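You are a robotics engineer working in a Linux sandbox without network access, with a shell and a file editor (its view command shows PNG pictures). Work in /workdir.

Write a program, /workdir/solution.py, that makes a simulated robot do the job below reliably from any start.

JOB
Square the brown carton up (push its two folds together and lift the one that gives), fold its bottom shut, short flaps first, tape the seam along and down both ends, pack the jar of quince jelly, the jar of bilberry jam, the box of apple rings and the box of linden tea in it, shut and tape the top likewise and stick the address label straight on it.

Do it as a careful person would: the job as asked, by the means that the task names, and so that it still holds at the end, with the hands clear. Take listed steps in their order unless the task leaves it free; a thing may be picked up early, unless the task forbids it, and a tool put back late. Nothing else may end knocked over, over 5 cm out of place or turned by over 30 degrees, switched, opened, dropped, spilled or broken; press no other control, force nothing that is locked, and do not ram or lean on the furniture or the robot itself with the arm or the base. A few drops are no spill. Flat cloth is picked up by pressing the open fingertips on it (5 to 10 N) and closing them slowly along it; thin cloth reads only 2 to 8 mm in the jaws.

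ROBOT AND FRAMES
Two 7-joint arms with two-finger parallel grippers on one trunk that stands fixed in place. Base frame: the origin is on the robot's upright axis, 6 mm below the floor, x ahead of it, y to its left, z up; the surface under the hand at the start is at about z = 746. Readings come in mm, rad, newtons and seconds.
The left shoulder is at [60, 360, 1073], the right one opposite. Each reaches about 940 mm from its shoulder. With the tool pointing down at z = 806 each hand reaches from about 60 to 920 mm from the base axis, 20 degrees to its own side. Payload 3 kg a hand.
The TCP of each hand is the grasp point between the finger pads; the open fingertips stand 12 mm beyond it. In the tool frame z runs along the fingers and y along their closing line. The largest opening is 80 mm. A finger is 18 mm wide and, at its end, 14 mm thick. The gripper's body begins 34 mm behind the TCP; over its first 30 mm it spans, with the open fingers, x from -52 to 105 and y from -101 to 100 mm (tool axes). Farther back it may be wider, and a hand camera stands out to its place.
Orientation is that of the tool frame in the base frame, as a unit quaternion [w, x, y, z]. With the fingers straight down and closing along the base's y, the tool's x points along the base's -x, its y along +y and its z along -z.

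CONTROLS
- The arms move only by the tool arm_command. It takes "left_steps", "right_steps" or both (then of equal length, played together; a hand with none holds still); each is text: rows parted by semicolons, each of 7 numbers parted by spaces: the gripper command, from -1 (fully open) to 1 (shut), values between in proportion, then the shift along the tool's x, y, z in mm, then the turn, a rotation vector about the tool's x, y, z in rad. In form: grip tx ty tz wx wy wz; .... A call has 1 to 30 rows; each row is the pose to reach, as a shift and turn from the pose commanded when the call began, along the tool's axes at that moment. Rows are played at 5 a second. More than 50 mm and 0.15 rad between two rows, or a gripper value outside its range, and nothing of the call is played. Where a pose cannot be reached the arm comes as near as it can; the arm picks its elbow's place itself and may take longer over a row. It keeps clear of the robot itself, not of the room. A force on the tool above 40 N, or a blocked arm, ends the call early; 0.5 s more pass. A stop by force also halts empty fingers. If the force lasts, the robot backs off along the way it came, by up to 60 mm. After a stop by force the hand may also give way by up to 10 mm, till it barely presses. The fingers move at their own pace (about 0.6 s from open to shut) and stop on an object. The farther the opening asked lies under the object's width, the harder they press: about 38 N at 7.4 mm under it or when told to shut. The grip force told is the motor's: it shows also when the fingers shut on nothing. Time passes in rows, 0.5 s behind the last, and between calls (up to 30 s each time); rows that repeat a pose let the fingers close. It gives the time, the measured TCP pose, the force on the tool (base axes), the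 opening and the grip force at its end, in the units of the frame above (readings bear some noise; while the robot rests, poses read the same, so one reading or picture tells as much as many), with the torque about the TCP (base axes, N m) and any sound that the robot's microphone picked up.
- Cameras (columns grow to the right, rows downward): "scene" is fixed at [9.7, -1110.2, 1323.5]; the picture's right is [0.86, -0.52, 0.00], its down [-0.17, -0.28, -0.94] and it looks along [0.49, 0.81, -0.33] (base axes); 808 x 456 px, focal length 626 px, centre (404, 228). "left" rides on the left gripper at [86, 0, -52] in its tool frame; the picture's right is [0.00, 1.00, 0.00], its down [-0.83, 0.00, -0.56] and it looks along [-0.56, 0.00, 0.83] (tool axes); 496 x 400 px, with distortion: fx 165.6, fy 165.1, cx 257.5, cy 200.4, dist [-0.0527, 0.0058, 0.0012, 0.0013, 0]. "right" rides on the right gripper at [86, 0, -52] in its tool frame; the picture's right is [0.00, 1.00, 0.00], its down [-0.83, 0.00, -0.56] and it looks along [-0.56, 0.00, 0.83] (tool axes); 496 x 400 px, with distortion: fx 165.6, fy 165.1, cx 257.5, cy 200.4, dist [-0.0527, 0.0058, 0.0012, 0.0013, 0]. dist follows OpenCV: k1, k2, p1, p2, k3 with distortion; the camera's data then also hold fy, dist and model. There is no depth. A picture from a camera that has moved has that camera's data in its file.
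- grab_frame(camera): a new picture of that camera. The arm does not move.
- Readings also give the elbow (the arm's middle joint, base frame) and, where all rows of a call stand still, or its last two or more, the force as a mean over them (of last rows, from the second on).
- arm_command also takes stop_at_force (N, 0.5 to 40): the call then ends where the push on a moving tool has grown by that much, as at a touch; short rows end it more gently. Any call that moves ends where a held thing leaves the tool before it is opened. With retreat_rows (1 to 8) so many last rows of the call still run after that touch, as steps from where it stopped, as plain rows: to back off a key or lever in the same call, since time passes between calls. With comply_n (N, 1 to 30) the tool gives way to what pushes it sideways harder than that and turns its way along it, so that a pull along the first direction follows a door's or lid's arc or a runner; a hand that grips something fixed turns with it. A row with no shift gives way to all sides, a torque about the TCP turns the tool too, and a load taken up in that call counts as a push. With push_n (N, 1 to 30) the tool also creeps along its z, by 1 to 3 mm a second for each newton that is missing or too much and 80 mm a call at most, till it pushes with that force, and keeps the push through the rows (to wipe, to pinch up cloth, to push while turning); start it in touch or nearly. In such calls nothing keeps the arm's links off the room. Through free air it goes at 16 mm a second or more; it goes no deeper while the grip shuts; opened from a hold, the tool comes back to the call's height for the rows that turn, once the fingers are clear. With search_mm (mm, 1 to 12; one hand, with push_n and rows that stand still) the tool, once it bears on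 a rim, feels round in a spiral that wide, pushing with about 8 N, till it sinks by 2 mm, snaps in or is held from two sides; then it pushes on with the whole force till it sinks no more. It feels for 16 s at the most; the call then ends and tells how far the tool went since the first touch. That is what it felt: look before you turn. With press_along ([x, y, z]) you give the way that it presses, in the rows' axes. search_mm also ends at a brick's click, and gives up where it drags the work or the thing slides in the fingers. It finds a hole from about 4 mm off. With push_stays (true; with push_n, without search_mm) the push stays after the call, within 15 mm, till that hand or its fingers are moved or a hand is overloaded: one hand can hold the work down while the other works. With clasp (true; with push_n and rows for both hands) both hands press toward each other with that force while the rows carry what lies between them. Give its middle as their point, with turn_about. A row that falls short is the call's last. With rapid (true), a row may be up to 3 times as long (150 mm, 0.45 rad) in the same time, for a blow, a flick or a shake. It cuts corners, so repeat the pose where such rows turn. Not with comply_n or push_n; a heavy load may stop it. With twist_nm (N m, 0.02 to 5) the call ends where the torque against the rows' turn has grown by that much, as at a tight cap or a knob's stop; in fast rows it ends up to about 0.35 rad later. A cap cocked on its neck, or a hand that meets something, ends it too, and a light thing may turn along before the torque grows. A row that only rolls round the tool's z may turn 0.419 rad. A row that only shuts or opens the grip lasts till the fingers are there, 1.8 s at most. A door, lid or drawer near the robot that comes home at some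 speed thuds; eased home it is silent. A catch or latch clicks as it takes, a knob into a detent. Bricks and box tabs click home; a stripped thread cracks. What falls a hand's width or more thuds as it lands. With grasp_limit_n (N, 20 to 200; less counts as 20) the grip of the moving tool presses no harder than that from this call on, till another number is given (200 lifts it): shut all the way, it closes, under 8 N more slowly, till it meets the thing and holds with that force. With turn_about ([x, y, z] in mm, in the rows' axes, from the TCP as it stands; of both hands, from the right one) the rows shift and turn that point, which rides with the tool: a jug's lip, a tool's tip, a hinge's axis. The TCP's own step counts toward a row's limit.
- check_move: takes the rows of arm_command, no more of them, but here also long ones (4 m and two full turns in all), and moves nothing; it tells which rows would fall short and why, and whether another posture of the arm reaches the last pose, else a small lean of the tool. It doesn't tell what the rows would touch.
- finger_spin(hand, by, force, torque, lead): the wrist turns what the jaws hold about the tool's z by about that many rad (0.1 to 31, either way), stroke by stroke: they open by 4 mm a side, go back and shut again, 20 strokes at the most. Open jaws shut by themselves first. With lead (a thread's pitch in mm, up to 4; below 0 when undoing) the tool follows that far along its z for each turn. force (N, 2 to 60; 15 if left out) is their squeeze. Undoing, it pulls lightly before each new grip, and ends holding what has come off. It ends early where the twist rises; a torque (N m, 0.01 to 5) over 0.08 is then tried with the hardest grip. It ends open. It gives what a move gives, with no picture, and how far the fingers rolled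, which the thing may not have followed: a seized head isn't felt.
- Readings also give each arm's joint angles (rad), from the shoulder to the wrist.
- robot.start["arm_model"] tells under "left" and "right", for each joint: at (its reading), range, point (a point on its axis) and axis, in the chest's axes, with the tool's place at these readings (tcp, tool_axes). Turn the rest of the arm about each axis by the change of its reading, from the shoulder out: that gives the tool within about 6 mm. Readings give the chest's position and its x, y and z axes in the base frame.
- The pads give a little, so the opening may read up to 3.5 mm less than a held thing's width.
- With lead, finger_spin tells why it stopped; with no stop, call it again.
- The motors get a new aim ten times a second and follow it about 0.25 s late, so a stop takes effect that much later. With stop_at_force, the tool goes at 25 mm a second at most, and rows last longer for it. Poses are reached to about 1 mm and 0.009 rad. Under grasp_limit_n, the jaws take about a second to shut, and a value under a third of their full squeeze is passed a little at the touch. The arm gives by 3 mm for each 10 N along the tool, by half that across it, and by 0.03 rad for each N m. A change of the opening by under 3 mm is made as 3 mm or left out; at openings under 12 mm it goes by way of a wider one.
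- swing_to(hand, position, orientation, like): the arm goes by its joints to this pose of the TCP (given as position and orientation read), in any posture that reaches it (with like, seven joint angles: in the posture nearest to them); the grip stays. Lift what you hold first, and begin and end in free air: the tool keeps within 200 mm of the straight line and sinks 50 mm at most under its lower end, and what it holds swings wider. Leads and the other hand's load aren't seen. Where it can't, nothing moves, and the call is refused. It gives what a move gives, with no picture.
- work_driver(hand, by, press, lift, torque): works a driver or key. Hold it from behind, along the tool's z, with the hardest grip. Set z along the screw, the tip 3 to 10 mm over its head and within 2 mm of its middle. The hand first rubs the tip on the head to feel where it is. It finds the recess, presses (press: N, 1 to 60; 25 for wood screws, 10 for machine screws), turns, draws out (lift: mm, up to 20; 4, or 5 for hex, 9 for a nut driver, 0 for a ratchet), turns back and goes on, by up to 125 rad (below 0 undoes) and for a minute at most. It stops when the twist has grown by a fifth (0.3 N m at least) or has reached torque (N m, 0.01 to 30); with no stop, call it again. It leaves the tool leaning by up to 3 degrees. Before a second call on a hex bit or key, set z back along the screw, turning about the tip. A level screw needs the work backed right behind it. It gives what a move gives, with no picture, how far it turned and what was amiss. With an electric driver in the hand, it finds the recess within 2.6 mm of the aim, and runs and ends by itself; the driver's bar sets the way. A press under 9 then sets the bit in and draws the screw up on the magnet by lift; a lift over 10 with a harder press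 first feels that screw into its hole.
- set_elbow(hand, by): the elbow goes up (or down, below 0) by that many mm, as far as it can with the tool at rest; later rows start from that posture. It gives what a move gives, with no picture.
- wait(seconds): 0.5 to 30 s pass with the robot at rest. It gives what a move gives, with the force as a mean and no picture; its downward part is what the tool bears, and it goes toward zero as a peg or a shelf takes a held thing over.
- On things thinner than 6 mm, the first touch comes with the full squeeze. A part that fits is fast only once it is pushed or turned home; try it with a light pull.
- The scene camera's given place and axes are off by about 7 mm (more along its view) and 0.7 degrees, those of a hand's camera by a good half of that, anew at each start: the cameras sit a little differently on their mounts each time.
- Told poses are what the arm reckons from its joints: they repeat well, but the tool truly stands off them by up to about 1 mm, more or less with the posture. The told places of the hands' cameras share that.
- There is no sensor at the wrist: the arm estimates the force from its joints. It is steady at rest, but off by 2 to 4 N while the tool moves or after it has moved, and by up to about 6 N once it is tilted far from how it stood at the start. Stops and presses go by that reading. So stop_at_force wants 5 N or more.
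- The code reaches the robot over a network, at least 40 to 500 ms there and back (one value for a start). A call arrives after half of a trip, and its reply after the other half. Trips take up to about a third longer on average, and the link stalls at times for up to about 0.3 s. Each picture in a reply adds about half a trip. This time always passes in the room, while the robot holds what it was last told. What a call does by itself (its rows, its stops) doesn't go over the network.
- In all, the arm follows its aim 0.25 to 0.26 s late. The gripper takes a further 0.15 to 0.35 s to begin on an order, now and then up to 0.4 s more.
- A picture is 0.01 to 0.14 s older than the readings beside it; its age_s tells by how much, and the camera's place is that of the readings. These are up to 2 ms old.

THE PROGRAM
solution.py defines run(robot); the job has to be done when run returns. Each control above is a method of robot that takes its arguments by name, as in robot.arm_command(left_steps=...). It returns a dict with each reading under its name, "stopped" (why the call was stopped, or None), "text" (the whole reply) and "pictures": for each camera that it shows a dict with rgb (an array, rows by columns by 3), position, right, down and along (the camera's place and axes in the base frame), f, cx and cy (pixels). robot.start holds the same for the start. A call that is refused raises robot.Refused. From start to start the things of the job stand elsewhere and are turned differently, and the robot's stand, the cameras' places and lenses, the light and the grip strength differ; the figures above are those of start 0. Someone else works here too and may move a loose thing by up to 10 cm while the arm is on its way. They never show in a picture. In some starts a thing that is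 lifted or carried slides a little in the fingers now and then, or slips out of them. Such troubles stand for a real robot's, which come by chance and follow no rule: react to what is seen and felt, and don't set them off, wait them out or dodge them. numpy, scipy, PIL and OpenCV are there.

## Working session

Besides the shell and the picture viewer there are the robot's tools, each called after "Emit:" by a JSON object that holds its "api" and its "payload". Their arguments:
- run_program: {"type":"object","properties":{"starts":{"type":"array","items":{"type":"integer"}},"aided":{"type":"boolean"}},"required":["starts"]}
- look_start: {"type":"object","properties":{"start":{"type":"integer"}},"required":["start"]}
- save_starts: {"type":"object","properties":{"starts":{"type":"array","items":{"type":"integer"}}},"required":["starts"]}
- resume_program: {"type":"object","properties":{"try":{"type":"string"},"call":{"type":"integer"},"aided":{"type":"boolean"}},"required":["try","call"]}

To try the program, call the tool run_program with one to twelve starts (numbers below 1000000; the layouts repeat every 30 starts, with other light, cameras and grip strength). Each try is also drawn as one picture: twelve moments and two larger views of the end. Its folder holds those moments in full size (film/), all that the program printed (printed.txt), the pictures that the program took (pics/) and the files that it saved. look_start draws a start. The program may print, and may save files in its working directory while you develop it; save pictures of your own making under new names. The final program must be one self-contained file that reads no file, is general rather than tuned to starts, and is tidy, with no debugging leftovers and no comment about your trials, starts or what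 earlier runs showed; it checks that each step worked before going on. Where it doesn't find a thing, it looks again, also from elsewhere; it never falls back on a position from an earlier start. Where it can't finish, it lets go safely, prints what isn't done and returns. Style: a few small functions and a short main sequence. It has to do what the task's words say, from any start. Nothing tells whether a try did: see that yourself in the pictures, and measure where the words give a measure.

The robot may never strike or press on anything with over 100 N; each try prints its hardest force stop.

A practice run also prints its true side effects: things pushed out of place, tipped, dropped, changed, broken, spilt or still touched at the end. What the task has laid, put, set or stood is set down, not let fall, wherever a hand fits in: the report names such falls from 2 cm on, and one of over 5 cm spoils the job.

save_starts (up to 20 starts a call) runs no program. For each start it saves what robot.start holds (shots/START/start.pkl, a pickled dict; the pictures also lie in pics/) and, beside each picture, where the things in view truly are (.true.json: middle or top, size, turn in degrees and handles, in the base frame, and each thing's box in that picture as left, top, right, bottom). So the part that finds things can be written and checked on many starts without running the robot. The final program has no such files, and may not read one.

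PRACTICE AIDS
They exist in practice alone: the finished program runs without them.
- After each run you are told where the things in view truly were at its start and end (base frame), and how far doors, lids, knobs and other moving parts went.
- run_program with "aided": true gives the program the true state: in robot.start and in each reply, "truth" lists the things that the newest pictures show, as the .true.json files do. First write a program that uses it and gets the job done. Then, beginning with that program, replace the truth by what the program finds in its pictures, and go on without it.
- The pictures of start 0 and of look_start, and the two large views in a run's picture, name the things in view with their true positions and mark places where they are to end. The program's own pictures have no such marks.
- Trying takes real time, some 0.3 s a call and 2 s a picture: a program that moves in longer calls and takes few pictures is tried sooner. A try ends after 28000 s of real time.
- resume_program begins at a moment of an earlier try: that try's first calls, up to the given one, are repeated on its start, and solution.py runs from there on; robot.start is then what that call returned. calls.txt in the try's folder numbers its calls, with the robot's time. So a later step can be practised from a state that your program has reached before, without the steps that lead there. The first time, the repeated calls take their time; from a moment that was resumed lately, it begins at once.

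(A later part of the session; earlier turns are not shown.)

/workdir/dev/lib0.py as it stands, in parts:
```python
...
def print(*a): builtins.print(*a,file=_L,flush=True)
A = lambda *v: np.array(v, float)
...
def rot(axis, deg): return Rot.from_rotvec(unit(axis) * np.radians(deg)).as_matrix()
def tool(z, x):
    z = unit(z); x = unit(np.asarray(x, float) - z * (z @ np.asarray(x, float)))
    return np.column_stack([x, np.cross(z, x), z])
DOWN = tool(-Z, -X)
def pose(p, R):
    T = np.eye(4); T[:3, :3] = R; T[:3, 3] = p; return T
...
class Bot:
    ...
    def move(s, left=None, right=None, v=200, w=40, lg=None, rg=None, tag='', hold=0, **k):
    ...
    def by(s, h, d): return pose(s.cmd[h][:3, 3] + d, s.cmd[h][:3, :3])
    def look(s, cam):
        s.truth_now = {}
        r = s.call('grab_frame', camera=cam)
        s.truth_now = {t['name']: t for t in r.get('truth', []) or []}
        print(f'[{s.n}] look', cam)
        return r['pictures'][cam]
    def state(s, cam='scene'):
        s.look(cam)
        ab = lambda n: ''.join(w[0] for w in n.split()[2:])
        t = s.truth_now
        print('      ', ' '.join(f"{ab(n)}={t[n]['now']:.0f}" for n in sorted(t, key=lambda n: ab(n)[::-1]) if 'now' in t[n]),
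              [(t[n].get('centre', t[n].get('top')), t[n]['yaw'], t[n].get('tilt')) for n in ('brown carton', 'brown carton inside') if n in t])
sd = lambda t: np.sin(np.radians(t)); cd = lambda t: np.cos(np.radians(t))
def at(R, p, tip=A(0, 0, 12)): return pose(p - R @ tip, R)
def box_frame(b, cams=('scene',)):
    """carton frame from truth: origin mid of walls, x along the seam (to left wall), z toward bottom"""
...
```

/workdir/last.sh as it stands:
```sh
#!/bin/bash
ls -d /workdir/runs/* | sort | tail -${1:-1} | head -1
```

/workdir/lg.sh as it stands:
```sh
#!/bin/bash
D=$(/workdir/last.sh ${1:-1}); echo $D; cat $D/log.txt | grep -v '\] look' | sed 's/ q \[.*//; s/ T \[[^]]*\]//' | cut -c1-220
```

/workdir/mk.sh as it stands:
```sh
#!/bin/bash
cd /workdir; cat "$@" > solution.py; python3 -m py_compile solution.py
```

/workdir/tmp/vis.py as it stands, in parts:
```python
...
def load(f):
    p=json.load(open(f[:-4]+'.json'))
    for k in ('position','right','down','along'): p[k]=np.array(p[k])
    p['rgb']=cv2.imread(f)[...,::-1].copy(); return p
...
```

Emit:
{"api": "resume_program", "payload": {"try": "011_start5", "call": 53, "aided": true}}

```text
start 5: the program ran to its end; ended at 122 s after 15 calls; force stops 0; side effects: none; picture: runs/014_start5/film.png
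truly, at the start (base frame, mm): jar of quince jelly middle [427.0, 408.0, 764.0], turned 179.0 degrees; brown carton inside top [511.0, 136.0, 822.0], turned -88.0 degrees; jar of bilberry jam middle [736.0, -221.0, 764.0], turned 68.0 degrees; box of apple rings middle [432.0, -239.0, 753.0], turned -98.0 degrees; box of linden tea middle [600.0, 367.0, 751.0], turned 173.0 degrees; address label middle [751.0, 377.0, 808.0], turned -59.0 degrees; brown carton back bottom flap middle [469.0, -35.0, 745.0], turned to 0.0 degrees (shut 90.0, open 0.0); brown carton right bottom flap middle [475.0, -70.0, 738.0], turned to -0.0 degrees (shut 90.0, open 0.0); brown carton back wall middle [563.0, -31.0, 745.0], turned to 178.0 degrees (shut 90.0, open 0.0); brown carton right wall middle [565.0, -67.0, 738.0], turned to 2.0 degrees (shut 90.0, open 0.0); brown carton left bottom flap middle [464.0, 170.0, 742.0], turned to 0.0 degrees (shut 90.0, open 0.0); brown carton left wall middle [554.0, 173.0, 742.0], turned to 2.0 degrees (shut 90.0, open 0.0); brown carton front bottom flap middle [462.0, 134.0, 735.0], turned to 0.0 degrees (shut 90.0, open 0.0); brown carton left top flap middle [644.0, 177.0, 742.0], turned to 0.0 degrees (shut 90.0, open 0.0); brown carton back top flap middle [657.0, -27.0, 745.0], turned to 0.0 degrees (shut 90.0, open 0.0); label feeder middle [773.0, 390.0, 771.0], turned -59.0 degrees
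truly, at the end (base frame, mm): brown carton middle [438.0, 68.0, 870.0], turned -90.0 degrees; jar of quince jelly middle [427.0, 408.0, 764.0], turned 179.0 degrees; brown carton inside top [525.0, 68.0, 914.0], turned -90.0 degrees; jar of bilberry jam middle [736.0, -221.0, 764.0], turned 68.0 degrees; box of apple rings middle [432.0, -239.0, 753.0], turned -98.0 degrees; address label middle [751.0, 377.0, 808.0], turned -59.0 degrees; brown carton left wall middle [524.0, 183.0, 870.0], turned to 85.2 degrees (shut 90.0, open 0.0); brown carton right wall middle [526.0, -61.0, 870.0], turned to 85.2 degrees (shut 90.0, open 0.0); brown carton right top flap middle [525.0, -61.0, 780.0], turned to -0.0 degrees (shut 90.0, open 0.0); brown carton left top flap middle [524.0, 183.0, 780.0], turned to 0.0 degrees (shut 90.0, open 0.0); brown carton right bottom flap middle [525.0, -61.0, 960.0], turned to -0.0 degrees (shut 90.0, open 0.0); brown carton left bottom flap middle [522.0, 154.0, 948.0], turned to 42.9 degrees (shut 90.0, open 0.0); brown carton back wall middle [611.0, 55.0, 870.0], turned to 94.8 degrees (shut 90.0, open 0.0); brown carton back top flap middle [611.0, 55.0, 776.0], turned to 0.8 degrees (shut 90.0, open 0.0); brown carton back bottom flap middle [610.0, 55.0, 964.0], turned to 1.5 degrees (shut 90.0, open 0.0); brown carton front top flap middle [439.0, 68.0, 776.0], turned to 1.1 degrees (shut 90.0, open 0.0)
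truly, parts that move: brown carton back bottom flap turns from 90 (shut) to 0 (open) degrees: 0 at the start, 0 to 1.7 on the way, 1.5 at the end; brown carton right bottom flap turns from 90 (shut) to 0 (open) degrees: -0 at the start, -0 to -0 on the way, -0 at the end; brown carton back wall turns from 90 (shut) to 0 (open) degrees: 178 at the start, 88.8 to 178 on the way, 94.8 at the end; brown carton right wall turns from 90 (shut) to 0 (open) degrees: 2 at the start, 2 to 91.2 on the way, 85.2 at the end; brown carton left bottom flap turns from 90 (shut) to 0 (open) degrees: 0 at the start, 0 to 81.1 on the way, 42.9 at the end; brown carton left wall turns from 90 (shut) to 0 (open) degrees: 2 at the start, 2 to 91.2 on the way, 85.2 at the end; brown carton front bottom flap turns from 90 (shut) to 0 (open) degrees: 0 at the start, -1.9 to 0.4 on the way, -1.5 at the end; brown carton left top flap turns from 90 (shut) to 0 (open) degrees: 0 at the start, 0 to 0 on the way, 0 at the end
```

```bash
cd /workdir && ./lg.sh; ./show.py -1 3 330 scene:1:
```

```text
/workdir/runs/014_start5
       bbf=2 fbf=-2 lbf=43 rbf=-0 btf=0 ftf=1 ltf=0 rtf=-0 bw=95 lw=85 rw=85 [([573.0, 144.0, 736.0], -95.0, 1)]
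       bbf=2 fbf=-2 lbf=43 rbf=-0 btf=0 ftf=1 ltf=0 rtf=-0 bw=95 lw=85 rw=85 [([573.0, 144.0, 736.0], -95.0, 1)]
box [573.  136.4 822.1] [[0.086, 0.996, 0.031], [-0.01, 0.032, -0.999], [-0.996, 0.086, 0.013]] 8 5.3
[3] t=102.9  
      l [452.8, 322.9, 894.8] err [-0.2 -0.3 -0.6] 0.3 F [-2.6, 0.8, 1.4] gap 79.6 0.1
      r [558.7, -85.6, 951.8] err [ 0.7 -0.2 -0.9] 0.0 F [0.9, 2.0, 0.1] gap 80.0 0.0
[4] t=106.0  
      l [586.7, 297.8, 837.6] err [-0.3  0.  -0.4] 0.4 F [-0.3, 0.8, 2.4] gap 79.6 0.1
      r [559.7, -24.9, 838.3] err [0.7 0.1 0.3] 0.5 F [-0.2, -0.7, 1.0] gap 80.0 0.0
       bbf=2 fbf=-2 lbf=43 rbf=-0 btf=0 ftf=1 ltf=0 rtf=-0 bw=95 lw=85 rw=85 [([573.0, 144.0, 736.0], -95.0, 1)]
[6] t=109.3  
      l [585.1, 273.7, 836.9] err [ 0.4  1.8 -1.1] 0.4 F [-1.5, 3.0, -0.4] gap 79.6 0.5
      r [562.0, 0.2, 838.4] err [ 0.7 -0.7  0.4] 0.4 F [0.0, -1.7, 0.9] gap 80.0 0.0
       bbf=2 fbf=-1 lbf=43 rbf=-0 btf=0 ftf=1 ltf=0 rtf=-0 bw=93 lw=87 rw=87 [([573.0, 142.0, 735.0], -95.0, 0)]
[8] t=111.3  
      l [585.3, 272.0, 837.2] err [ 0.9  4.1 -0.8] 0.4 F [-1.5, 8.2, -0.4] gap 79.6 0.8
      r [562.3, 1.7, 838.4] err [ 0.7 -3.2  0.4] 0.4 F [-1.1, -5.7, 1.7] gap 80.0 0.1
       bbf=2 fbf=-1 lbf=43 rbf=-0 btf=0 ftf=1 ltf=0 rtf=-0 bw=90 lw=90 rw=90 [([573.0, 138.0, 736.0], -95.0, 0)]
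[10] t=116.3  
      l [541.0, 195.5, 912.9] err [ 1.   3.5 -0.1] 0.2 F [-0.6, 8.2, 1.2] gap 79.6 0.5
      r [540.7, -75.9, 911.8] err [ 0.7 -3.9 -1.2] 0.3 F [0.8, -9.2, -0.1] gap 80.0 0.1
       bbf=2 fbf=-1 lbf=43 rbf=-0 btf=0 ftf=1 ltf=0 rtf=-0 bw=90 lw=90 rw=90 [([438.0, 60.0, 914.0], -90.0, 91), ([525.0, 60.0, 957.0], -90.0, None)]
box [524.9  59.9 912.8] [[0.005, 1.0, 0.007], [-1.0, 0.005, 0.014], [0.014, -0.007, 1.0]] 8 2.2
[12] t=119.1  
      l [540.8, 195.8, 868.9] err [ 0.8  3.8 -0.1] 0.4 F [0.0, 7.7, 1.7] gap 79.6 0.5
      r [541.2, -75.8, 869.6] err [ 1.2 -3.8  0.6] 0.2 F [-0.4, -9.1, 6.0] gap 79.6 0.0
       bbf=2 fbf=-1 lbf=43 rbf=-0 btf=1 ftf=1 ltf=0 rtf=-0 bw=90 lw=90 rw=90 [([438.0, 60.0, 870.0], -90.0, 90), ([525.0, 60.0, 914.0], -90.0, None)]
[14] t=121.7  
      l [539.9, 232.4, 869.0] err [-0.1  0.4  0. ] 0.2 F [-0.7, 0.3, 1.5] gap 79.6 0.1
      r [540.4, -111.9, 868.5] err [ 0.4  0.1 -0.5] 0.2 F [0.3, 0.2, 0.0] gap 80.0 0.0
       bbf=2 fbf=-2 lbf=43 rbf=-0 btf=1 ftf=1 ltf=0 rtf=-0 bw=95 lw=85 rw=85 [([438.0, 68.0, 870.0], -90.0, 90), ([525.0, 68.0, 914.0], -90.0, None)]
box [524.5  61.2 869.5] [[0.022, 1.0, 0.0], [-1.0, 0.022, 0.0], [0.0, 0.0, 1.0]] 8 4.8
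```

View /workdir/tmp/m.png

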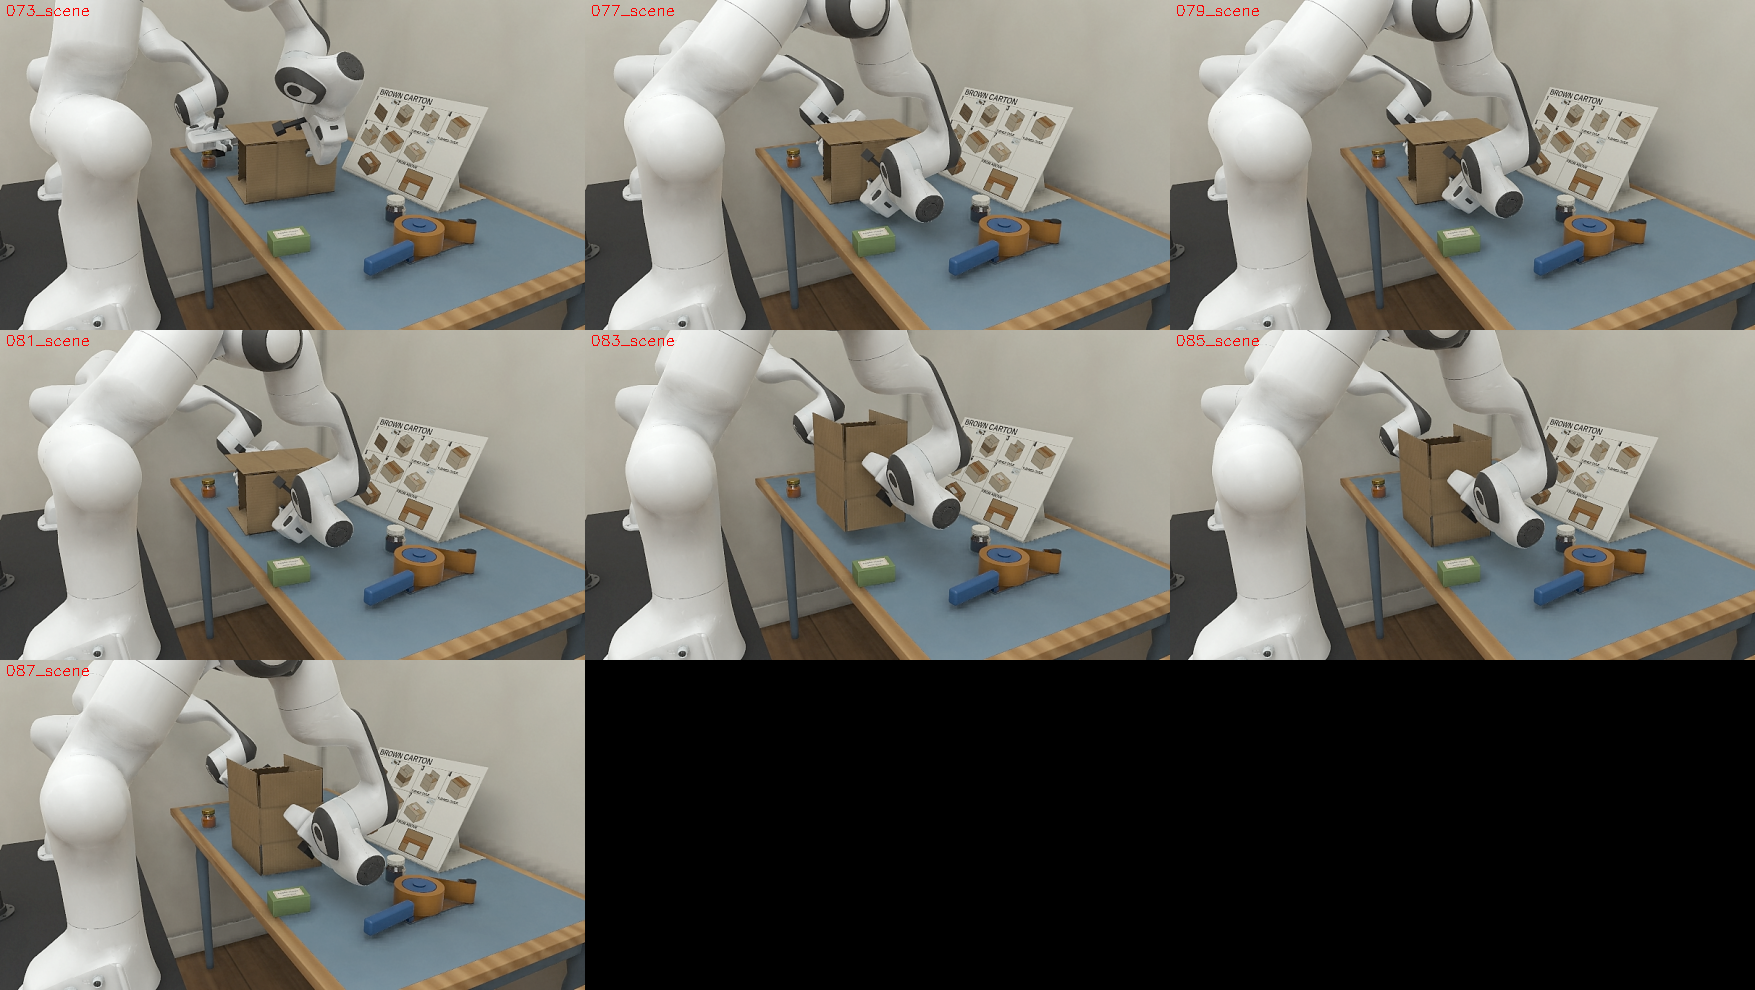

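```bash
cd /workdir && tail -2 runs/014*/calls.txt; cat > dev/e7.py <<'EOF'
def path(l): return {h: [x[h] for x in l] for h in l[0]}
def run(robot):
    b = Bot(robot); zt = 733
    c = A(524.5 + 26, 59, 870 + 46.5)
    S = {'left': 1, 'right': -1}
    def hand(h, a, z, t=0):   # a: place of the inner finger's outer tip edge
        s = S[h]
        return at(rot(X, -s * t) @ DOWN, c + Y * s * a + Z * z, A(0, -s * 54, 12))
    both = lambda *a: {h: hand(h, *a) for h in S}
    b.move(left=b.by('left', A(0, 30, 100)), right=b.by('right', A(0, -30, 100)))
    b.move(**both(150, 65))
    def arc(t, r=62): return 120 - r * sd(t) + 4 * cd(t), r * cd(t) + 4 * sd(t)
    for t0, t1 in ((0, 20), (20, 40), (40, 60)):
        b.move(**path([both(*arc(t)) for t in np.linspace(t0, t1, 3)]), v=40, hold=2); b.state('left')
    b.move(left=hand('left', 140, 110))
    for a, z in ((58, 4), (62, -18), (66, -38), (86, -38), (96, -38)):
        b.move(right=[hand('right', 75, 70), hand('right', 58, 30), hand('right', min(a, 66), z), hand('right', a, z)], v=50, hold=2); b.state('right')
        b.move(right=[hand('right', min(a, 66), z), hand('right', 58, 30), hand('right', 75, 80)], v=80, hold=2); b.state('right')
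    box_frame(b)
EOF
./mk.sh dev/lib0.py dev/e7.py
```

```text
67 121.7 s arm_command
68 122.1 s grab_frame
```

Emit:
{"api": "resume_program", "payload": {"try": "014_start5", "call": 68, "aided": true}}

```text
start 5: the program ran to its end; ended at 182 s after 30 calls; force stops 0; side effects: none; picture: runs/015_start5/film.png
truly, at the start (base frame, mm): jar of quince jelly middle [427.0, 408.0, 764.0], turned 179.0 degrees; brown carton inside top [511.0, 136.0, 822.0], turned -88.0 degrees; jar of bilberry jam middle [736.0, -221.0, 764.0], turned 68.0 degrees; box of apple rings middle [432.0, -239.0, 753.0], turned -98.0 degrees; box of linden tea middle [600.0, 367.0, 751.0], turned 173.0 degrees; address label middle [751.0, 377.0, 808.0], turned -59.0 degrees; brown carton back bottom flap middle [469.0, -35.0, 745.0], turned to 0.0 degrees (shut 90.0, open 0.0); brown carton right bottom flap middle [475.0, -70.0, 738.0], turned to -0.0 degrees (shut 90.0, open 0.0); brown carton back wall middle [563.0, -31.0, 745.0], turned to 178.0 degrees (shut 90.0, open 0.0); brown carton right wall middle [565.0, -67.0, 738.0], turned to 2.0 degrees (shut 90.0, open 0.0); brown carton left bottom flap middle [464.0, 170.0, 742.0], turned to 0.0 degrees (shut 90.0, open 0.0); brown carton left wall middle [554.0, 173.0, 742.0], turned to 2.0 degrees (shut 90.0, open 0.0); brown carton front bottom flap middle [462.0, 134.0, 735.0], turned to 0.0 degrees (shut 90.0, open 0.0); brown carton left top flap middle [644.0, 177.0, 742.0], turned to 0.0 degrees (shut 90.0, open 0.0); brown carton back top flap middle [657.0, -27.0, 745.0], turned to 0.0 degrees (shut 90.0, open 0.0); label feeder middle [773.0, 390.0, 771.0], turned -59.0 degrees
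truly, at the end (base frame, mm): brown carton middle [443.0, 53.0, 870.0], turned -94.0 degrees; jar of quince jelly middle [427.0, 408.0, 764.0], turned 179.0 degrees; brown carton inside top [530.0, 46.0, 914.0], turned -94.0 degrees; jar of bilberry jam middle [736.0, -221.0, 764.0], turned 68.0 degrees; box of apple rings middle [432.0, -239.0, 753.0], turned -98.0 degrees; box of linden tea middle [600.0, 367.0, 751.0], turned 173.0 degrees; address label middle [751.0, 377.0, 808.0], turned -59.0 degrees; brown carton back bottom flap middle [616.0, 29.0, 964.0], turned to -1.3 degrees (shut 90.0, open 0.0); brown carton right bottom flap middle [523.0, -54.0, 883.0], turned to 141.2 degrees (shut 90.0, open 0.0); brown carton right wall middle [520.0, -81.0, 870.0], turned to 86.4 degrees (shut 90.0, open 0.0); brown carton left bottom flap middle [535.0, 133.0, 948.0], turned to 43.2 degrees (shut 90.0, open 0.0); brown carton front bottom flap middle [442.0, 53.0, 964.0], turned to -1.4 degrees (shut 90.0, open 0.0); brown carton back wall middle [615.0, 29.0, 870.0], turned to 93.6 degrees (shut 90.0, open 0.0); brown carton left wall middle [539.0, 162.0, 870.0], turned to 86.4 degrees (shut 90.0, open 0.0); brown carton right top flap middle [520.0, -81.0, 780.0], turned to -0.1 degrees (shut 90.0, open 0.0); brown carton back top flap middle [614.0, 29.0, 776.0], turned to 1.2 degrees (shut 90.0, open 0.0)
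truly, parts that move: brown carton back bottom flap turns from 90 (shut) to 0 (open) degrees: 0 at the start, -2.4 to 1.6 on the way, -1.3 at the end; brown carton right bottom flap turns from 90 (shut) to 0 (open) degrees: -0 at the start, -0 to 141.5 on the way, 141.2 at the end; brown carton back wall turns from 90 (shut) to 0 (open) degrees: 178 at the start, 90 to 178 on the way, 93.6 at the end; brown carton right wall turns from 90 (shut) to 0 (open) degrees: 2 at the start, 2 to 90 on the way, 86.4 at the end; brown carton left bottom flap turns from 90 (shut) to 0 (open) degrees: 0 at the start, 0 to 66.4 on the way, 43.2 at the end; brown carton left wall turns from 90 (shut) to 0 (open) degrees: 2 at the start, 2 to 90 on the way, 86.4 at the end; brown carton front bottom flap turns from 90 (shut) to 0 (open) degrees: 0 at the start, -4.8 to 0 on the way, -1.4 at the end; brown carton left top flap turns from 90 (shut) to 0 (open) degrees: 0 at the start, 0 to 0 on the way, 0 at the end
```

```bash
cd /workdir && ./lg.sh; ./show.py -1 4 330 left:: right:0,1,4,5,8,9 scene::
```

```text
/workdir/runs/015_start5
[1] t=123.7  
      l [540.6, 262.3, 968.9] err [ 0.7  0.  -0.2] 0.3 F [-1.8, 0.5, 0.7] gap 79.6 0.0
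      r [539.8, -141.4, 969.0] err [-0.7  0.4  0.7] 0.3 F [-1.7, -0.7, -0.1] gap 80.0 0.0
[2] t=128.5  
      l [551.2, 263.7, 993.6] err [0.7 0.7 0.1] 0.3 F [0.7, 1.2, 0.2] gap 79.6 0.2
      r [549.3, -145.1, 994.7] err [-1.2 -0.1  1.2] 0.4 F [1.7, 3.2, -1.8] gap 80.0 0.1
[3] t=131.4  
      l [551.5, 215.6, 988.3] err [1.  0.  0.2] 0.3 F [1.1, 2.1, -0.6] gap 79.6 0.1
      r [549.8, -97.4, 988.5] err [-0.7  0.2  0.4] 0.4 F [2.2, 1.9, 0.6] gap 80.0 0.1
       bbf=2 fbf=-2 lbf=43 rbf=3 ltf=0 rtf=-0 bw=96 lw=84 rw=84 [([436.0, 90.0, 870.0], -88.0, 90), ([522.0, 93.0, 914.0], -88.0, None)]
[5] t=134.2  
      l [550.9, 197.4, 978.0] err [ 0.4  1.2 -0.6] 0.3 F [0.7, 4.5, 0.3] gap 79.2 0.0
      r [550.3, -78.5, 980.4] err [-0.2 -0.3  1.8] 0.6 F [1.6, 0.3, 1.9] gap 79.6 0.1
       bbf=1 fbf=-4 lbf=53 rbf=15 btf=1 rtf=-0 bw=96 lw=84 rw=84 [([435.0, 93.0, 870.0], -88.0, 90), ([522.0, 95.0, 914.0], -88.0, None)]
[7] t=137.1  
      l [551.6, 183.1, 963.7] err [1.1 1.8 0.7] 0.5 F [0.9, 5.9, 3.3] gap 79.2 0.1
      r [550.6, -62.8, 967.9] err [0.1 0.5 4.9] 1.1 F [0.6, 1.5, 6.3] gap 80.0 0.0
       bbf=-1 fbf=-5 lbf=66 rbf=38 btf=1 rtf=-0 bw=94 lw=86 rw=86 [([435.0, 87.0, 870.0], -88.0, 90), ([521.0, 91.0, 914.0], -88.0, None)]
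[9] t=139.2  
      l [551.7, 252.9, 1038.7] err [ 1.2 -0.1  0.2] 0.5 F [0.3, 1.6, 0.2] gap 79.6 0.1
[10] t=143.0  
      r [551.1, -51.4, 938.6] err [0.6 1.6 6.1] 1.3 F [1.5, 3.6, 9.1] gap 80.0 0.0
       bbf=-2 fbf=-1 lbf=44 rbf=76 btf=1 rtf=-0 bw=93 lw=87 rw=87 [([438.0, 96.0, 874.0], -90.0, 90), ([524.0, 94.0, 919.0], -90.0, None)]
[12] t=146.2  
      r [549.7, -70.5, 1009.1] err [-0.8 -0.5  0.6] 0.3 F [1.5, 0.7, -1.9] gap 80.0 0.0
       bbf=-2 fbf=-1 lbf=43 rbf=40 btf=0 rtf=-0 bw=95 lw=85 rw=85 [([436.0, 103.0, 870.0], -90.0, 90), ([522.0, 104.0, 914.0], -90.0, None)]
[14] t=150.5  
      r [551.0, -54.7, 917.5] err [0.5 2.3 7. ] 1.3 F [2.9, 2.5, 12.6] gap 80.0 0.1
       bbf=-1 fbf=-1 lbf=43 rbf=124 btf=1 rtf=-0 bw=93 lw=87 rw=87 [([438.0, 96.0, 874.0], -91.0, 90), ([525.0, 93.0, 918.0], -91.0, None)]
[16] t=154.1  
      r [549.6, -70.0, 1008.7] err [-0.9  0.   0.2] 0.2 F [0.9, 3.3, -2.3] gap 80.0 0.0
       bbf=-1 fbf=-1 lbf=43 rbf=100 ltf=0 rtf=-0 bw=92 lw=88 rw=88 [([439.0, 92.0, 870.0], -92.0, 90), ([526.0, 89.0, 914.0], -92.0, None)]
[18] t=158.7  
      r [550.9, -60.6, 892.0] err [0.4 0.4 1.5] 0.3 F [2.0, 3.8, 2.1] gap 80.0 0.0
       bbf=-1 fbf=-1 lbf=43 rbf=141 btf=1 rtf=-0 bw=94 lw=86 rw=86 [([439.0, 80.0, 870.0], -92.0, 90), ([526.0, 77.0, 915.0], -92.0, None)]
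[20] t=162.6  
      r [549.3, -70.2, 1008.6] err [-1.2 -0.2  0.1] 0.2 F [1.7, 1.5, -1.3] gap 80.0 0.0
       bbf=-1 fbf=-1 lbf=43 rbf=141 ltf=0 rtf=-0 bw=94 lw=86 rw=86 [([439.0, 79.0, 870.0], -92.0, 90), ([526.0, 76.0, 914.0], -92.0, None)]
[22] t=167.4  
      r [550.4, -80.7, 891.3] err [-0.1  0.3  0.8] 0.2 F [1.0, 3.5, 3.1] gap 80.0 0.1
       bbf=-1 fbf=-1 lbf=43 rbf=142 btf=1 rtf=-0 bw=94 lw=86 rw=86 [([442.0, 63.0, 870.0], -94.0, 90), ([529.0, 57.0, 914.0], -94.0, None)]
[24] t=171.4  
      r [549.9, -70.2, 1009.0] err [-0.6 -0.2  0.5] 0.2 F [1.6, 1.5, 0.5] gap 80.0 0.1
       bbf=-1 fbf=-1 lbf=43 rbf=141 btf=1 rtf=-0 bw=94 lw=86 rw=86 [([442.0, 63.0, 870.0], -94.0, 90), ([529.0, 57.0, 914.0], -94.0, None)]
[26] t=176.4  
      r [549.8, -90.7, 891.2] err [-0.7  0.3  0.7] 0.2 F [1.2, 2.4, 1.7] gap 80.0 0.0
       bbf=-1 fbf=-1 lbf=43 rbf=141 btf=1 rtf=-0 bw=94 lw=86 rw=86 [([443.0, 53.0, 870.0], -94.0, 90), ([530.0, 46.0, 914.0], -94.0, None)]
[28] t=180.5  
      r [549.9, -69.5, 1009.1] err [-0.6  0.5  0.6] 0.2 F [0.0, 3.1, -1.7] gap 80.0 0.0
       bbf=-1 fbf=-1 lbf=43 rbf=141 btf=1 rtf=-0 bw=94 lw=86 rw=86 [([443.0, 53.0, 870.0], -94.0, 90), ([530.0, 46.0, 914.0], -94.0, None)]
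       bbf=-1 fbf=-1 lbf=43 rbf=141 btf=1 rtf=-0 bw=94 lw=86 rw=86 [([443.0, 53.0, 870.0], -94.0, 90), ([530.0, 46.0, 914.0], -94.0, None)]
box [530.   39.7 869.3] [[0.098, 0.995, -0.007], [-0.995, 0.098, -0.008], [-0.008, 0.007, 1.0]] 6 4.6
```

View /workdir/tmp/m.png

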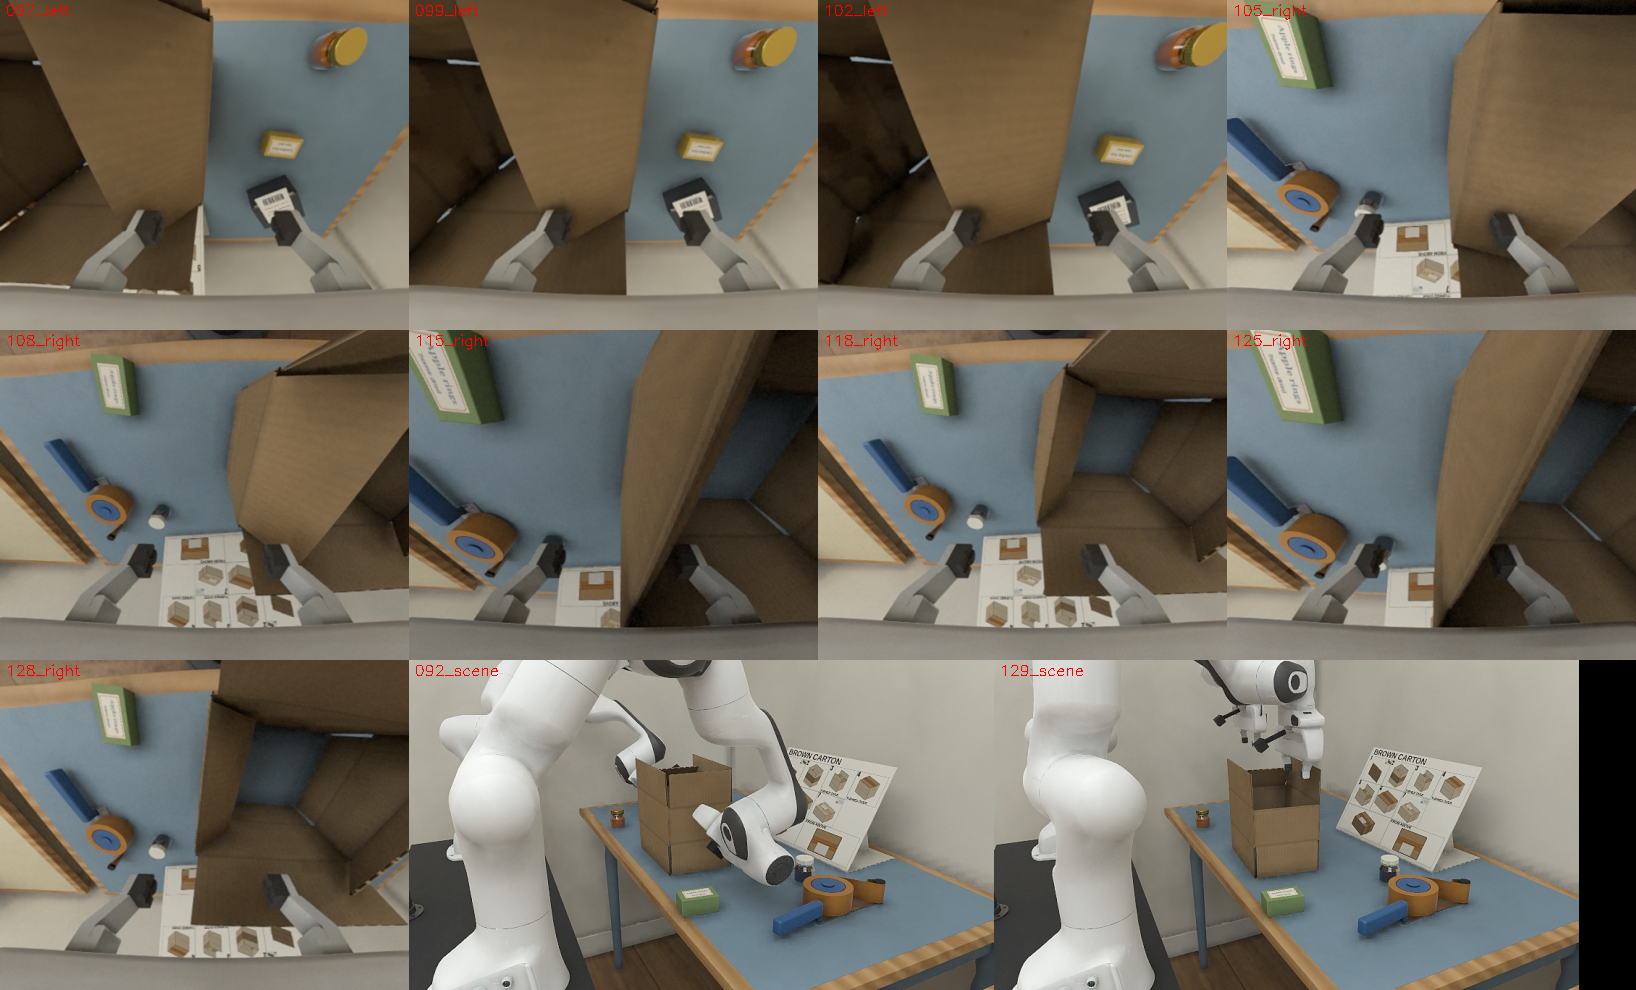

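```bash
cd /workdir && sed -n '82,85p' runs/015*/calls.txt; cat >> dev/lib0.py <<'EOF'
def path(l): return {h: [x[h] for x in l] for h in l[0]}
S = {'left': 1, 'right': -1}
EOF
cat > dev/e8.py <<'EOF'
def run(robot):
    b = Bot(robot); zt = 733
    b.move(left=pose([550, 350, 1100], DOWN), right=b.by('right', Z * 60))
    f = A(439, 92, 870 + 50.5 + 72)
    R0 = rot(Z, -2) @ tool(-Z, Y)
    b.move(right=[pose(f + Z * 50, R0), pose(f, R0)], rg=50); b.move(rg=0, hold=2); b.state()
    c = A(530, 30, 870 + 50.5)
    b.move(right=pose(c - Y * 87 + Z * 72, DOWN), v=80, hold=2); box_frame(b)
    b.move(rg=60, hold=2); b.move(right=b.by('right', Z * 50))
    def hand(h, a, z, t=55):
        s = S[h]
        return at(rot(X, -s * t) @ tool(-Z, -s * Y), c + Y * s * a + Z * z, A(0, 0, 6))
    both = lambda *a: {h: hand(h, *a) for h in S}
    def arc(t, r=62): return 85 - r * sd(t) + 13 * cd(t), r * cd(t) + 13 * sd(t)
    b.move(**path([both(130, 140), both(120, 62)]), lg=60, rg=60)
    for t0, t1 in ((0, 10), (10, 20), (20, 35), (35, 50), (50, 70)):
        r = b.move(**path([both(*arc(t)) for t in np.linspace(t0, t1, 3)]), v=40, hold=2); b.state()
        if r['stopped']: break
    b.look('left')
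EOF
./mk.sh dev/lib0.py dev/e8.py
```

```text
82 150.5 s arm_command
83 150.8 s grab_frame
84 154.1 s arm_command
85 154.5 s grab_frame
```

Emit:
{"api": "resume_program", "payload": {"try": "015_start5", "call": 84, "aided": true}}

```text
start 5: the program ran to its end; ended at 182 s after 14 calls; force stops 1, the hardest at 40 N; side effects: parcel back bottom is still touched; parcel front bottom is still touched; picture: runs/016_start5/film.png
truly, at the start (base frame, mm): jar of quince jelly middle [427.0, 408.0, 764.0], turned 179.0 degrees; brown carton inside top [511.0, 136.0, 822.0], turned -88.0 degrees; jar of bilberry jam middle [736.0, -221.0, 764.0], turned 68.0 degrees; box of apple rings middle [432.0, -239.0, 753.0], turned -98.0 degrees; box of linden tea middle [600.0, 367.0, 751.0], turned 173.0 degrees; address label middle [751.0, 377.0, 808.0], turned -59.0 degrees; brown carton back bottom flap middle [469.0, -35.0, 745.0], turned to 0.0 degrees (shut 90.0, open 0.0); brown carton right bottom flap middle [475.0, -70.0, 738.0], turned to -0.0 degrees (shut 90.0, open 0.0); brown carton back wall middle [563.0, -31.0, 745.0], turned to 178.0 degrees (shut 90.0, open 0.0); brown carton right wall middle [565.0, -67.0, 738.0], turned to 2.0 degrees (shut 90.0, open 0.0); brown carton left bottom flap middle [464.0, 170.0, 742.0], turned to 0.0 degrees (shut 90.0, open 0.0); brown carton left wall middle [554.0, 173.0, 742.0], turned to 2.0 degrees (shut 90.0, open 0.0); brown carton front bottom flap middle [462.0, 134.0, 735.0], turned to 0.0 degrees (shut 90.0, open 0.0); brown carton left top flap middle [644.0, 177.0, 742.0], turned to 0.0 degrees (shut 90.0, open 0.0); brown carton back top flap middle [657.0, -27.0,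 745.0], turned to 0.0 degrees (shut 90.0, open 0.0); label feeder middle [773.0, 390.0, 771.0], turned -59.0 degrees
truly, at the end (base frame, mm): brown carton middle [532.0, -55.0, 870.0], turned 0.0 degrees; jar of quince jelly middle [427.0, 408.0, 764.0], turned 179.0 degrees; brown carton inside top [532.0, 31.0, 914.0], turned 0.0 degrees; jar of bilberry jam middle [736.0, -221.0, 764.0], turned 68.0 degrees; box of apple rings middle [432.0, -239.0, 753.0], turned -98.0 degrees; brown carton back bottom flap middle [537.0, 115.0, 963.0], turned to 4.7 degrees (shut 90.0, open 0.0); brown carton front bottom flap middle [532.0, -54.0, 964.0], turned to 1.5 degrees (shut 90.0, open 0.0); brown carton back wall middle [537.0, 118.0, 870.0], turned to 91.8 degrees (shut 90.0, open 0.0); brown carton left bottom flap middle [442.0, 31.0, 948.0], turned to 43.4 degrees (shut 90.0, open 0.0); brown carton right bottom flap middle [614.0, 33.0, 922.0], turned to 82.9 degrees (shut 90.0, open 0.0); brown carton left wall middle [413.0, 31.0, 870.0], turned to 88.2 degrees (shut 90.0, open 0.0); brown carton right wall middle [657.0, 32.0, 870.0], turned to 88.2 degrees (shut 90.0, open 0.0); brown carton back top flap middle [537.0, 117.0, 776.0], turned to 1.5 degrees (shut 90.0, open 0.0); brown carton front top flap middle [532.0, -55.0, 776.0], turned to 0.1 degrees (shut 90.0, open 0.0); brown carton left top flap middle [413.0, 31.0, 780.0], turned to 0.0 degrees (shut 90.0, open 0.0); brown carton right top flap middle [657.0, 31.0, 780.0], turned to -0.1 degrees (shut 90.0, open 0.0)
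truly, parts that move: brown carton back bottom flap turns from 90 (shut) to 0 (open) degrees: 0 at the start, -2.4 to 4.9 on the way, 4.7 at the end; brown carton right bottom flap turns from 90 (shut) to 0 (open) degrees: -0 at the start, -0 to 123.5 on the way, 82.9 at the end; brown carton back wall turns from 90 (shut) to 0 (open) degrees: 178 at the start, 91.8 to 178 on the way, 91.8 at the end; brown carton right wall turns from 90 (shut) to 0 (open) degrees: 2 at the start, 2 to 88.2 on the way, 88.2 at the end; brown carton left bottom flap turns from 90 (shut) to 0 (open) degrees: 0 at the start, 0 to 66.4 on the way, 43.4 at the end; brown carton left wall turns from 90 (shut) to 0 (open) degrees: 2 at the start, 2 to 88.2 on the way, 88.2 at the end; brown carton front bottom flap turns from 90 (shut) to 0 (open) degrees: 0 at the start, -4.8 to 1.5 on the way, 1.5 at the end; brown carton left top flap turns from 90 (shut) to 0 (open) degrees: 0 at the start, 0 to 0 on the way, 0 at the end
```

```bash
cd /workdir && ./lg.sh; CROP=150,50,650,400 ./show.py -1 4 300 scene:1: left:-1:
```

```text
/workdir/runs/016_start5
[1] t=155.6  
      l [550.3, 350.5, 1100.0] err [0.3 0.5 0. ] 0.4 F [1.6, 1.0, -0.1] gap 79.6 0.1
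      r [549.6, -70.5, 1068.5] err [-0.1 -0.4 -0.1] 0.0 F [3.2, 0.7, -2.8] gap 80.0 0.0
[2] t=161.8  
      r [438.7, 92.3, 992.6] err [-0.3  0.3  0.1] 0.3 F [0.6, 1.9, -0.4] gap 49.9 0.1
[3] t=164.2  
      r [438.8, 92.2, 992.8] err [-0.2  0.2  0.3] 0.3 F [1.0, 1.8, -0.3] gap 3.1 40.8
       bbf=-1 fbf=-0 lbf=43 rbf=96 ftf=1 ltf=0 rtf=-0 bw=92 lw=88 rw=88 [([439.0, 92.0, 870.0], -92.0, 90), ([526.0, 89.0, 914.0], -92.0, None)]
[5] t=168.5  
      r [530.7, -56.9, 992.5] err [0.7 0.1 0. ] 0.1 F [3.6, 0.5, 0.1] gap 3.1 40.9
       bbf=-1 fbf=0 lbf=43 rbf=87 btf=1 ftf=-0 ltf=0 rtf=-0 bw=92 lw=88 rw=88 [([530.0, -57.0, 870.0], 0.0, 90)]
box [533.8  29.8 869.5] [[-1.0, 0.016, 0.0], [-0.016, -1.0, 0.0], [0.0, 0.0, 1.0]] 8 2.4
[7] t=171.2  
      r [530.6, -56.7, 992.5] err [0.6 0.3 0. ] 0.1 F [3.3, 0.7, -0.3] gap 60.1 0.0
[8] t=172.5  
      r [530.0, -56.0, 1043.6] err [0.  1.  1.1] 0.2 F [0.8, 2.2, -2.3] gap 60.1 0.0
[9] t=176.5  
      l [530.4, 155.8, 984.6] err [ 0.4  0.9 -1.3] 0.5 F [-0.5, 0.2, 1.3] gap 59.7 0.1
      r [530.5, -94.4, 986.0] err [0.5 0.5 0.1] 0.2 F [1.3, 1.4, -0.6] gap 60.1 0.1
[10] t=178.8  
      l [532.5, 129.4, 987.2] err [ 2.5  7.4 -0.1] 0.6 F [0.1, 17.4, 2.1] gap 59.7 0.0
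      r [531.9, -69.8, 988.4] err [ 1.9 -7.8  1.1] 0.1 F [1.8, -16.8, 0.7] gap 60.1 0.0
       bbf=5 fbf=1 lbf=43 rbf=85 btf=1 ftf=-0 ltf=0 rtf=-0 bw=92 lw=88 rw=88 [([532.0, -56.0, 871.0], 0.0, 90)]
[12] t=181.0  STOP stopped in row 5 (right hand): the force on the tool passed its limit at 40 N (the readings are from after the stop); the commanded pose is now the measured one
      l [534.9, 130.1, 987.8] err [ 4.9 19.2  1.2] 0.6 F [-0.6, 3.9, 1.8] gap 59.7 0.1
      r [534.5, -69.5, 988.0] err [  4.5 -18.6   1.4] 0.5 F [1.1, -2.8, 1.8] gap 60.1 0.0
       bbf=5 fbf=2 lbf=43 rbf=83 btf=2 ftf=0 ltf=0 rtf=-0 bw=92 lw=88 rw=88 [([532.0, -55.0, 870.0], 0.0, 90)]
```

View /workdir/tmp/m.png

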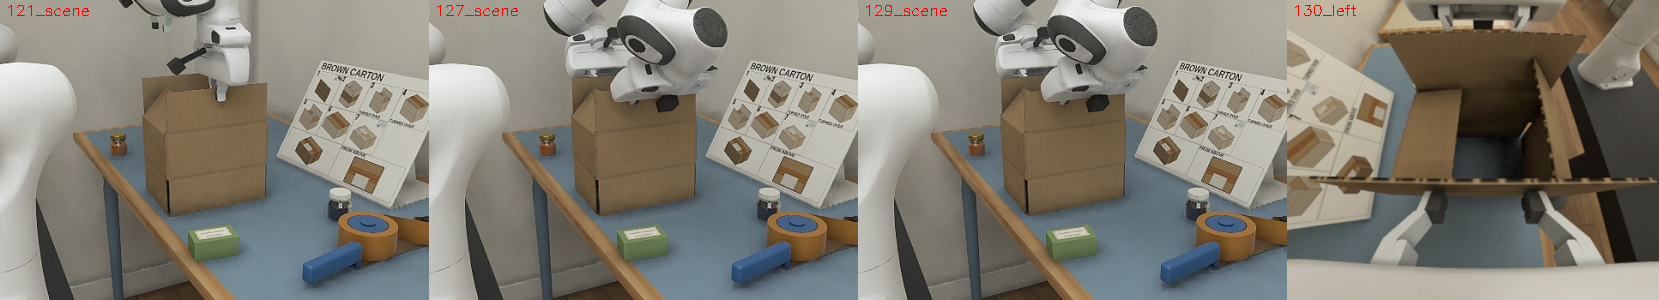

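```bash
cd /workdir && grep -A2 '^\[9\]' runs/016*/log.txt | cut -c1-260; python3 -c "
import pickle,pprint
s=pickle.load(open('shots/5/start.pkl','rb'))
pprint.pprint(s['arm_model'],width=200)
for k in range(0,30,4):
    s=pickle.load(open(f'shots/{k}/start.pkl','rb')); print(s['chest position'], s['left_position'], s['right_position'])
"
```

```text
[9] t=176.5  
      l [530.4, 155.8, 984.6] err [ 0.4  0.9 -1.3] 0.5 F [-0.5, 0.2, 1.3] T [0.07, -0.04, -0.08] gap 59.7 0.1 q [-0.99, 0.09, 1.18, 2.39, 1.18, 0.95, 0.9]
      r [530.5, -94.4, 986.0] err [0.5 0.5 0.1] 0.2 F [1.3, 1.4, -0.6] T [0.18, 0.12, 0.18] gap 60.1 0.1 q [1.66, 0.45, -1.46, 2.33, 1.58, 1.32, 0.86]
{'left': {'at': [0.02915, -0.31032, 0.0185, 2.44573, 0.00785, 1.00618, 0.04346],
          'axis': [[0.0, 0.0, -1.0], [0.0291, 0.9996, 0.0], [0.3053, -0.0089, -0.9522], [0.0467, 0.9989, 0.0056], [-0.844, 0.0364, 0.535], [0.0425, 0.9991, -0.001], [0.0, 0.001, 1.0]],
          'point': [[60.0, 360.0, 0.0], [60.0, 360.0, 0.0], [-36.5, 362.8, 300.9], [42.0, 359.0, 326.1], [410.2, 342.6, 190.3], [410.2, 342.6, 190.3], [498.1, 338.7, 83.3]],
          'range': [[-2.86234, 2.86234], [-1.72788, 1.72788], [-2.86234, 2.86234], [0.10472, 3.03687], [-2.86234, 2.86234], [-0.57596, 3.12414], [-3.64774, 2.07694]],
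          'slides': [False, False, False, False, False, False, False],
          'tcp': [498.1, 338.6, -16.7],
          'tool_axes': [[-1.0, -0.001, 0.0], [-0.001, 1.0, -0.001], [0.0, -0.001, -1.0]]},
 'right': {'at': [0.53843, -0.24976, 0.17139, 2.38395, 0.04939, 1.00426, 0.67736],
           'axis': [[0.0, 0.0, 1.0], [-0.5128, 0.8585, 0.0], [-0.2122, -0.1267, 0.969], [-0.6471, 0.7612, -0.0422], [0.6573, 0.5291, -0.5366], [-0.6273, 0.7788, -0.0005], [0.0004, -0.0002, -1.0]],
           'point': [[60.0, -360.0, 0.0], [60.0, -360.0, 0.0], [-7.0, -400.0, 306.2], [53.4, -347.6, 326.3], [337.6, -113.5, 189.8], [337.6, -113.5, 189.8], [406.2, -58.3, 82.8]],
           'range': [[-2.86234, 2.86234], [-1.72788, 1.72788], [-2.86234, 2.86234], [0.10472, 3.03687], [-2.86234, 2.86234], [-0.57596, 3.12414], [-3.64774, 2.07694]],
           'slides': [False, False, False, False, False, False, False],
           'tcp': [406.3, -58.3, -17.2],
           'tool_axes': [[-1.0, -0.0008, -0.0004], [-0.0008, 1.0, -0.0002], [0.0004, -0.0002, -1.0]]}}
[-0.0, 0.1, 1073.1] [604.1, 252.6, 1071.8] [602.4, -179.7, 1074.4]
[-0.1, 0.0, 1073.1] [435.7, 283.7, 1023.2] [587.0, -250.9, 1063.8]
[0.2, 0.2, 1072.9] [490.9, 207.9, 1070.0] [603.5, -225.5, 1089.0]
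[-0.0, 0.1, 1073.0] [546.0, 330.0, 1067.7] [638.0, -183.3, 1002.3]
[-0.0, -0.1, 1073.1] [524.7, 219.1, 1081.3] [575.1, -261.6, 1039.5]
[-0.1, -0.0, 1073.0] [442.0, 378.6, 1040.1] [408.1, -44.6, 1057.3]
[0.1, -0.1, 1073.0] [541.7, 313.1, 1100.3] [515.3, -125.9, 1035.5]
[0.0, -0.1, 1073.0] [477.5, 312.8, 1004.9] [563.8, -144.4, 1075.9]
```

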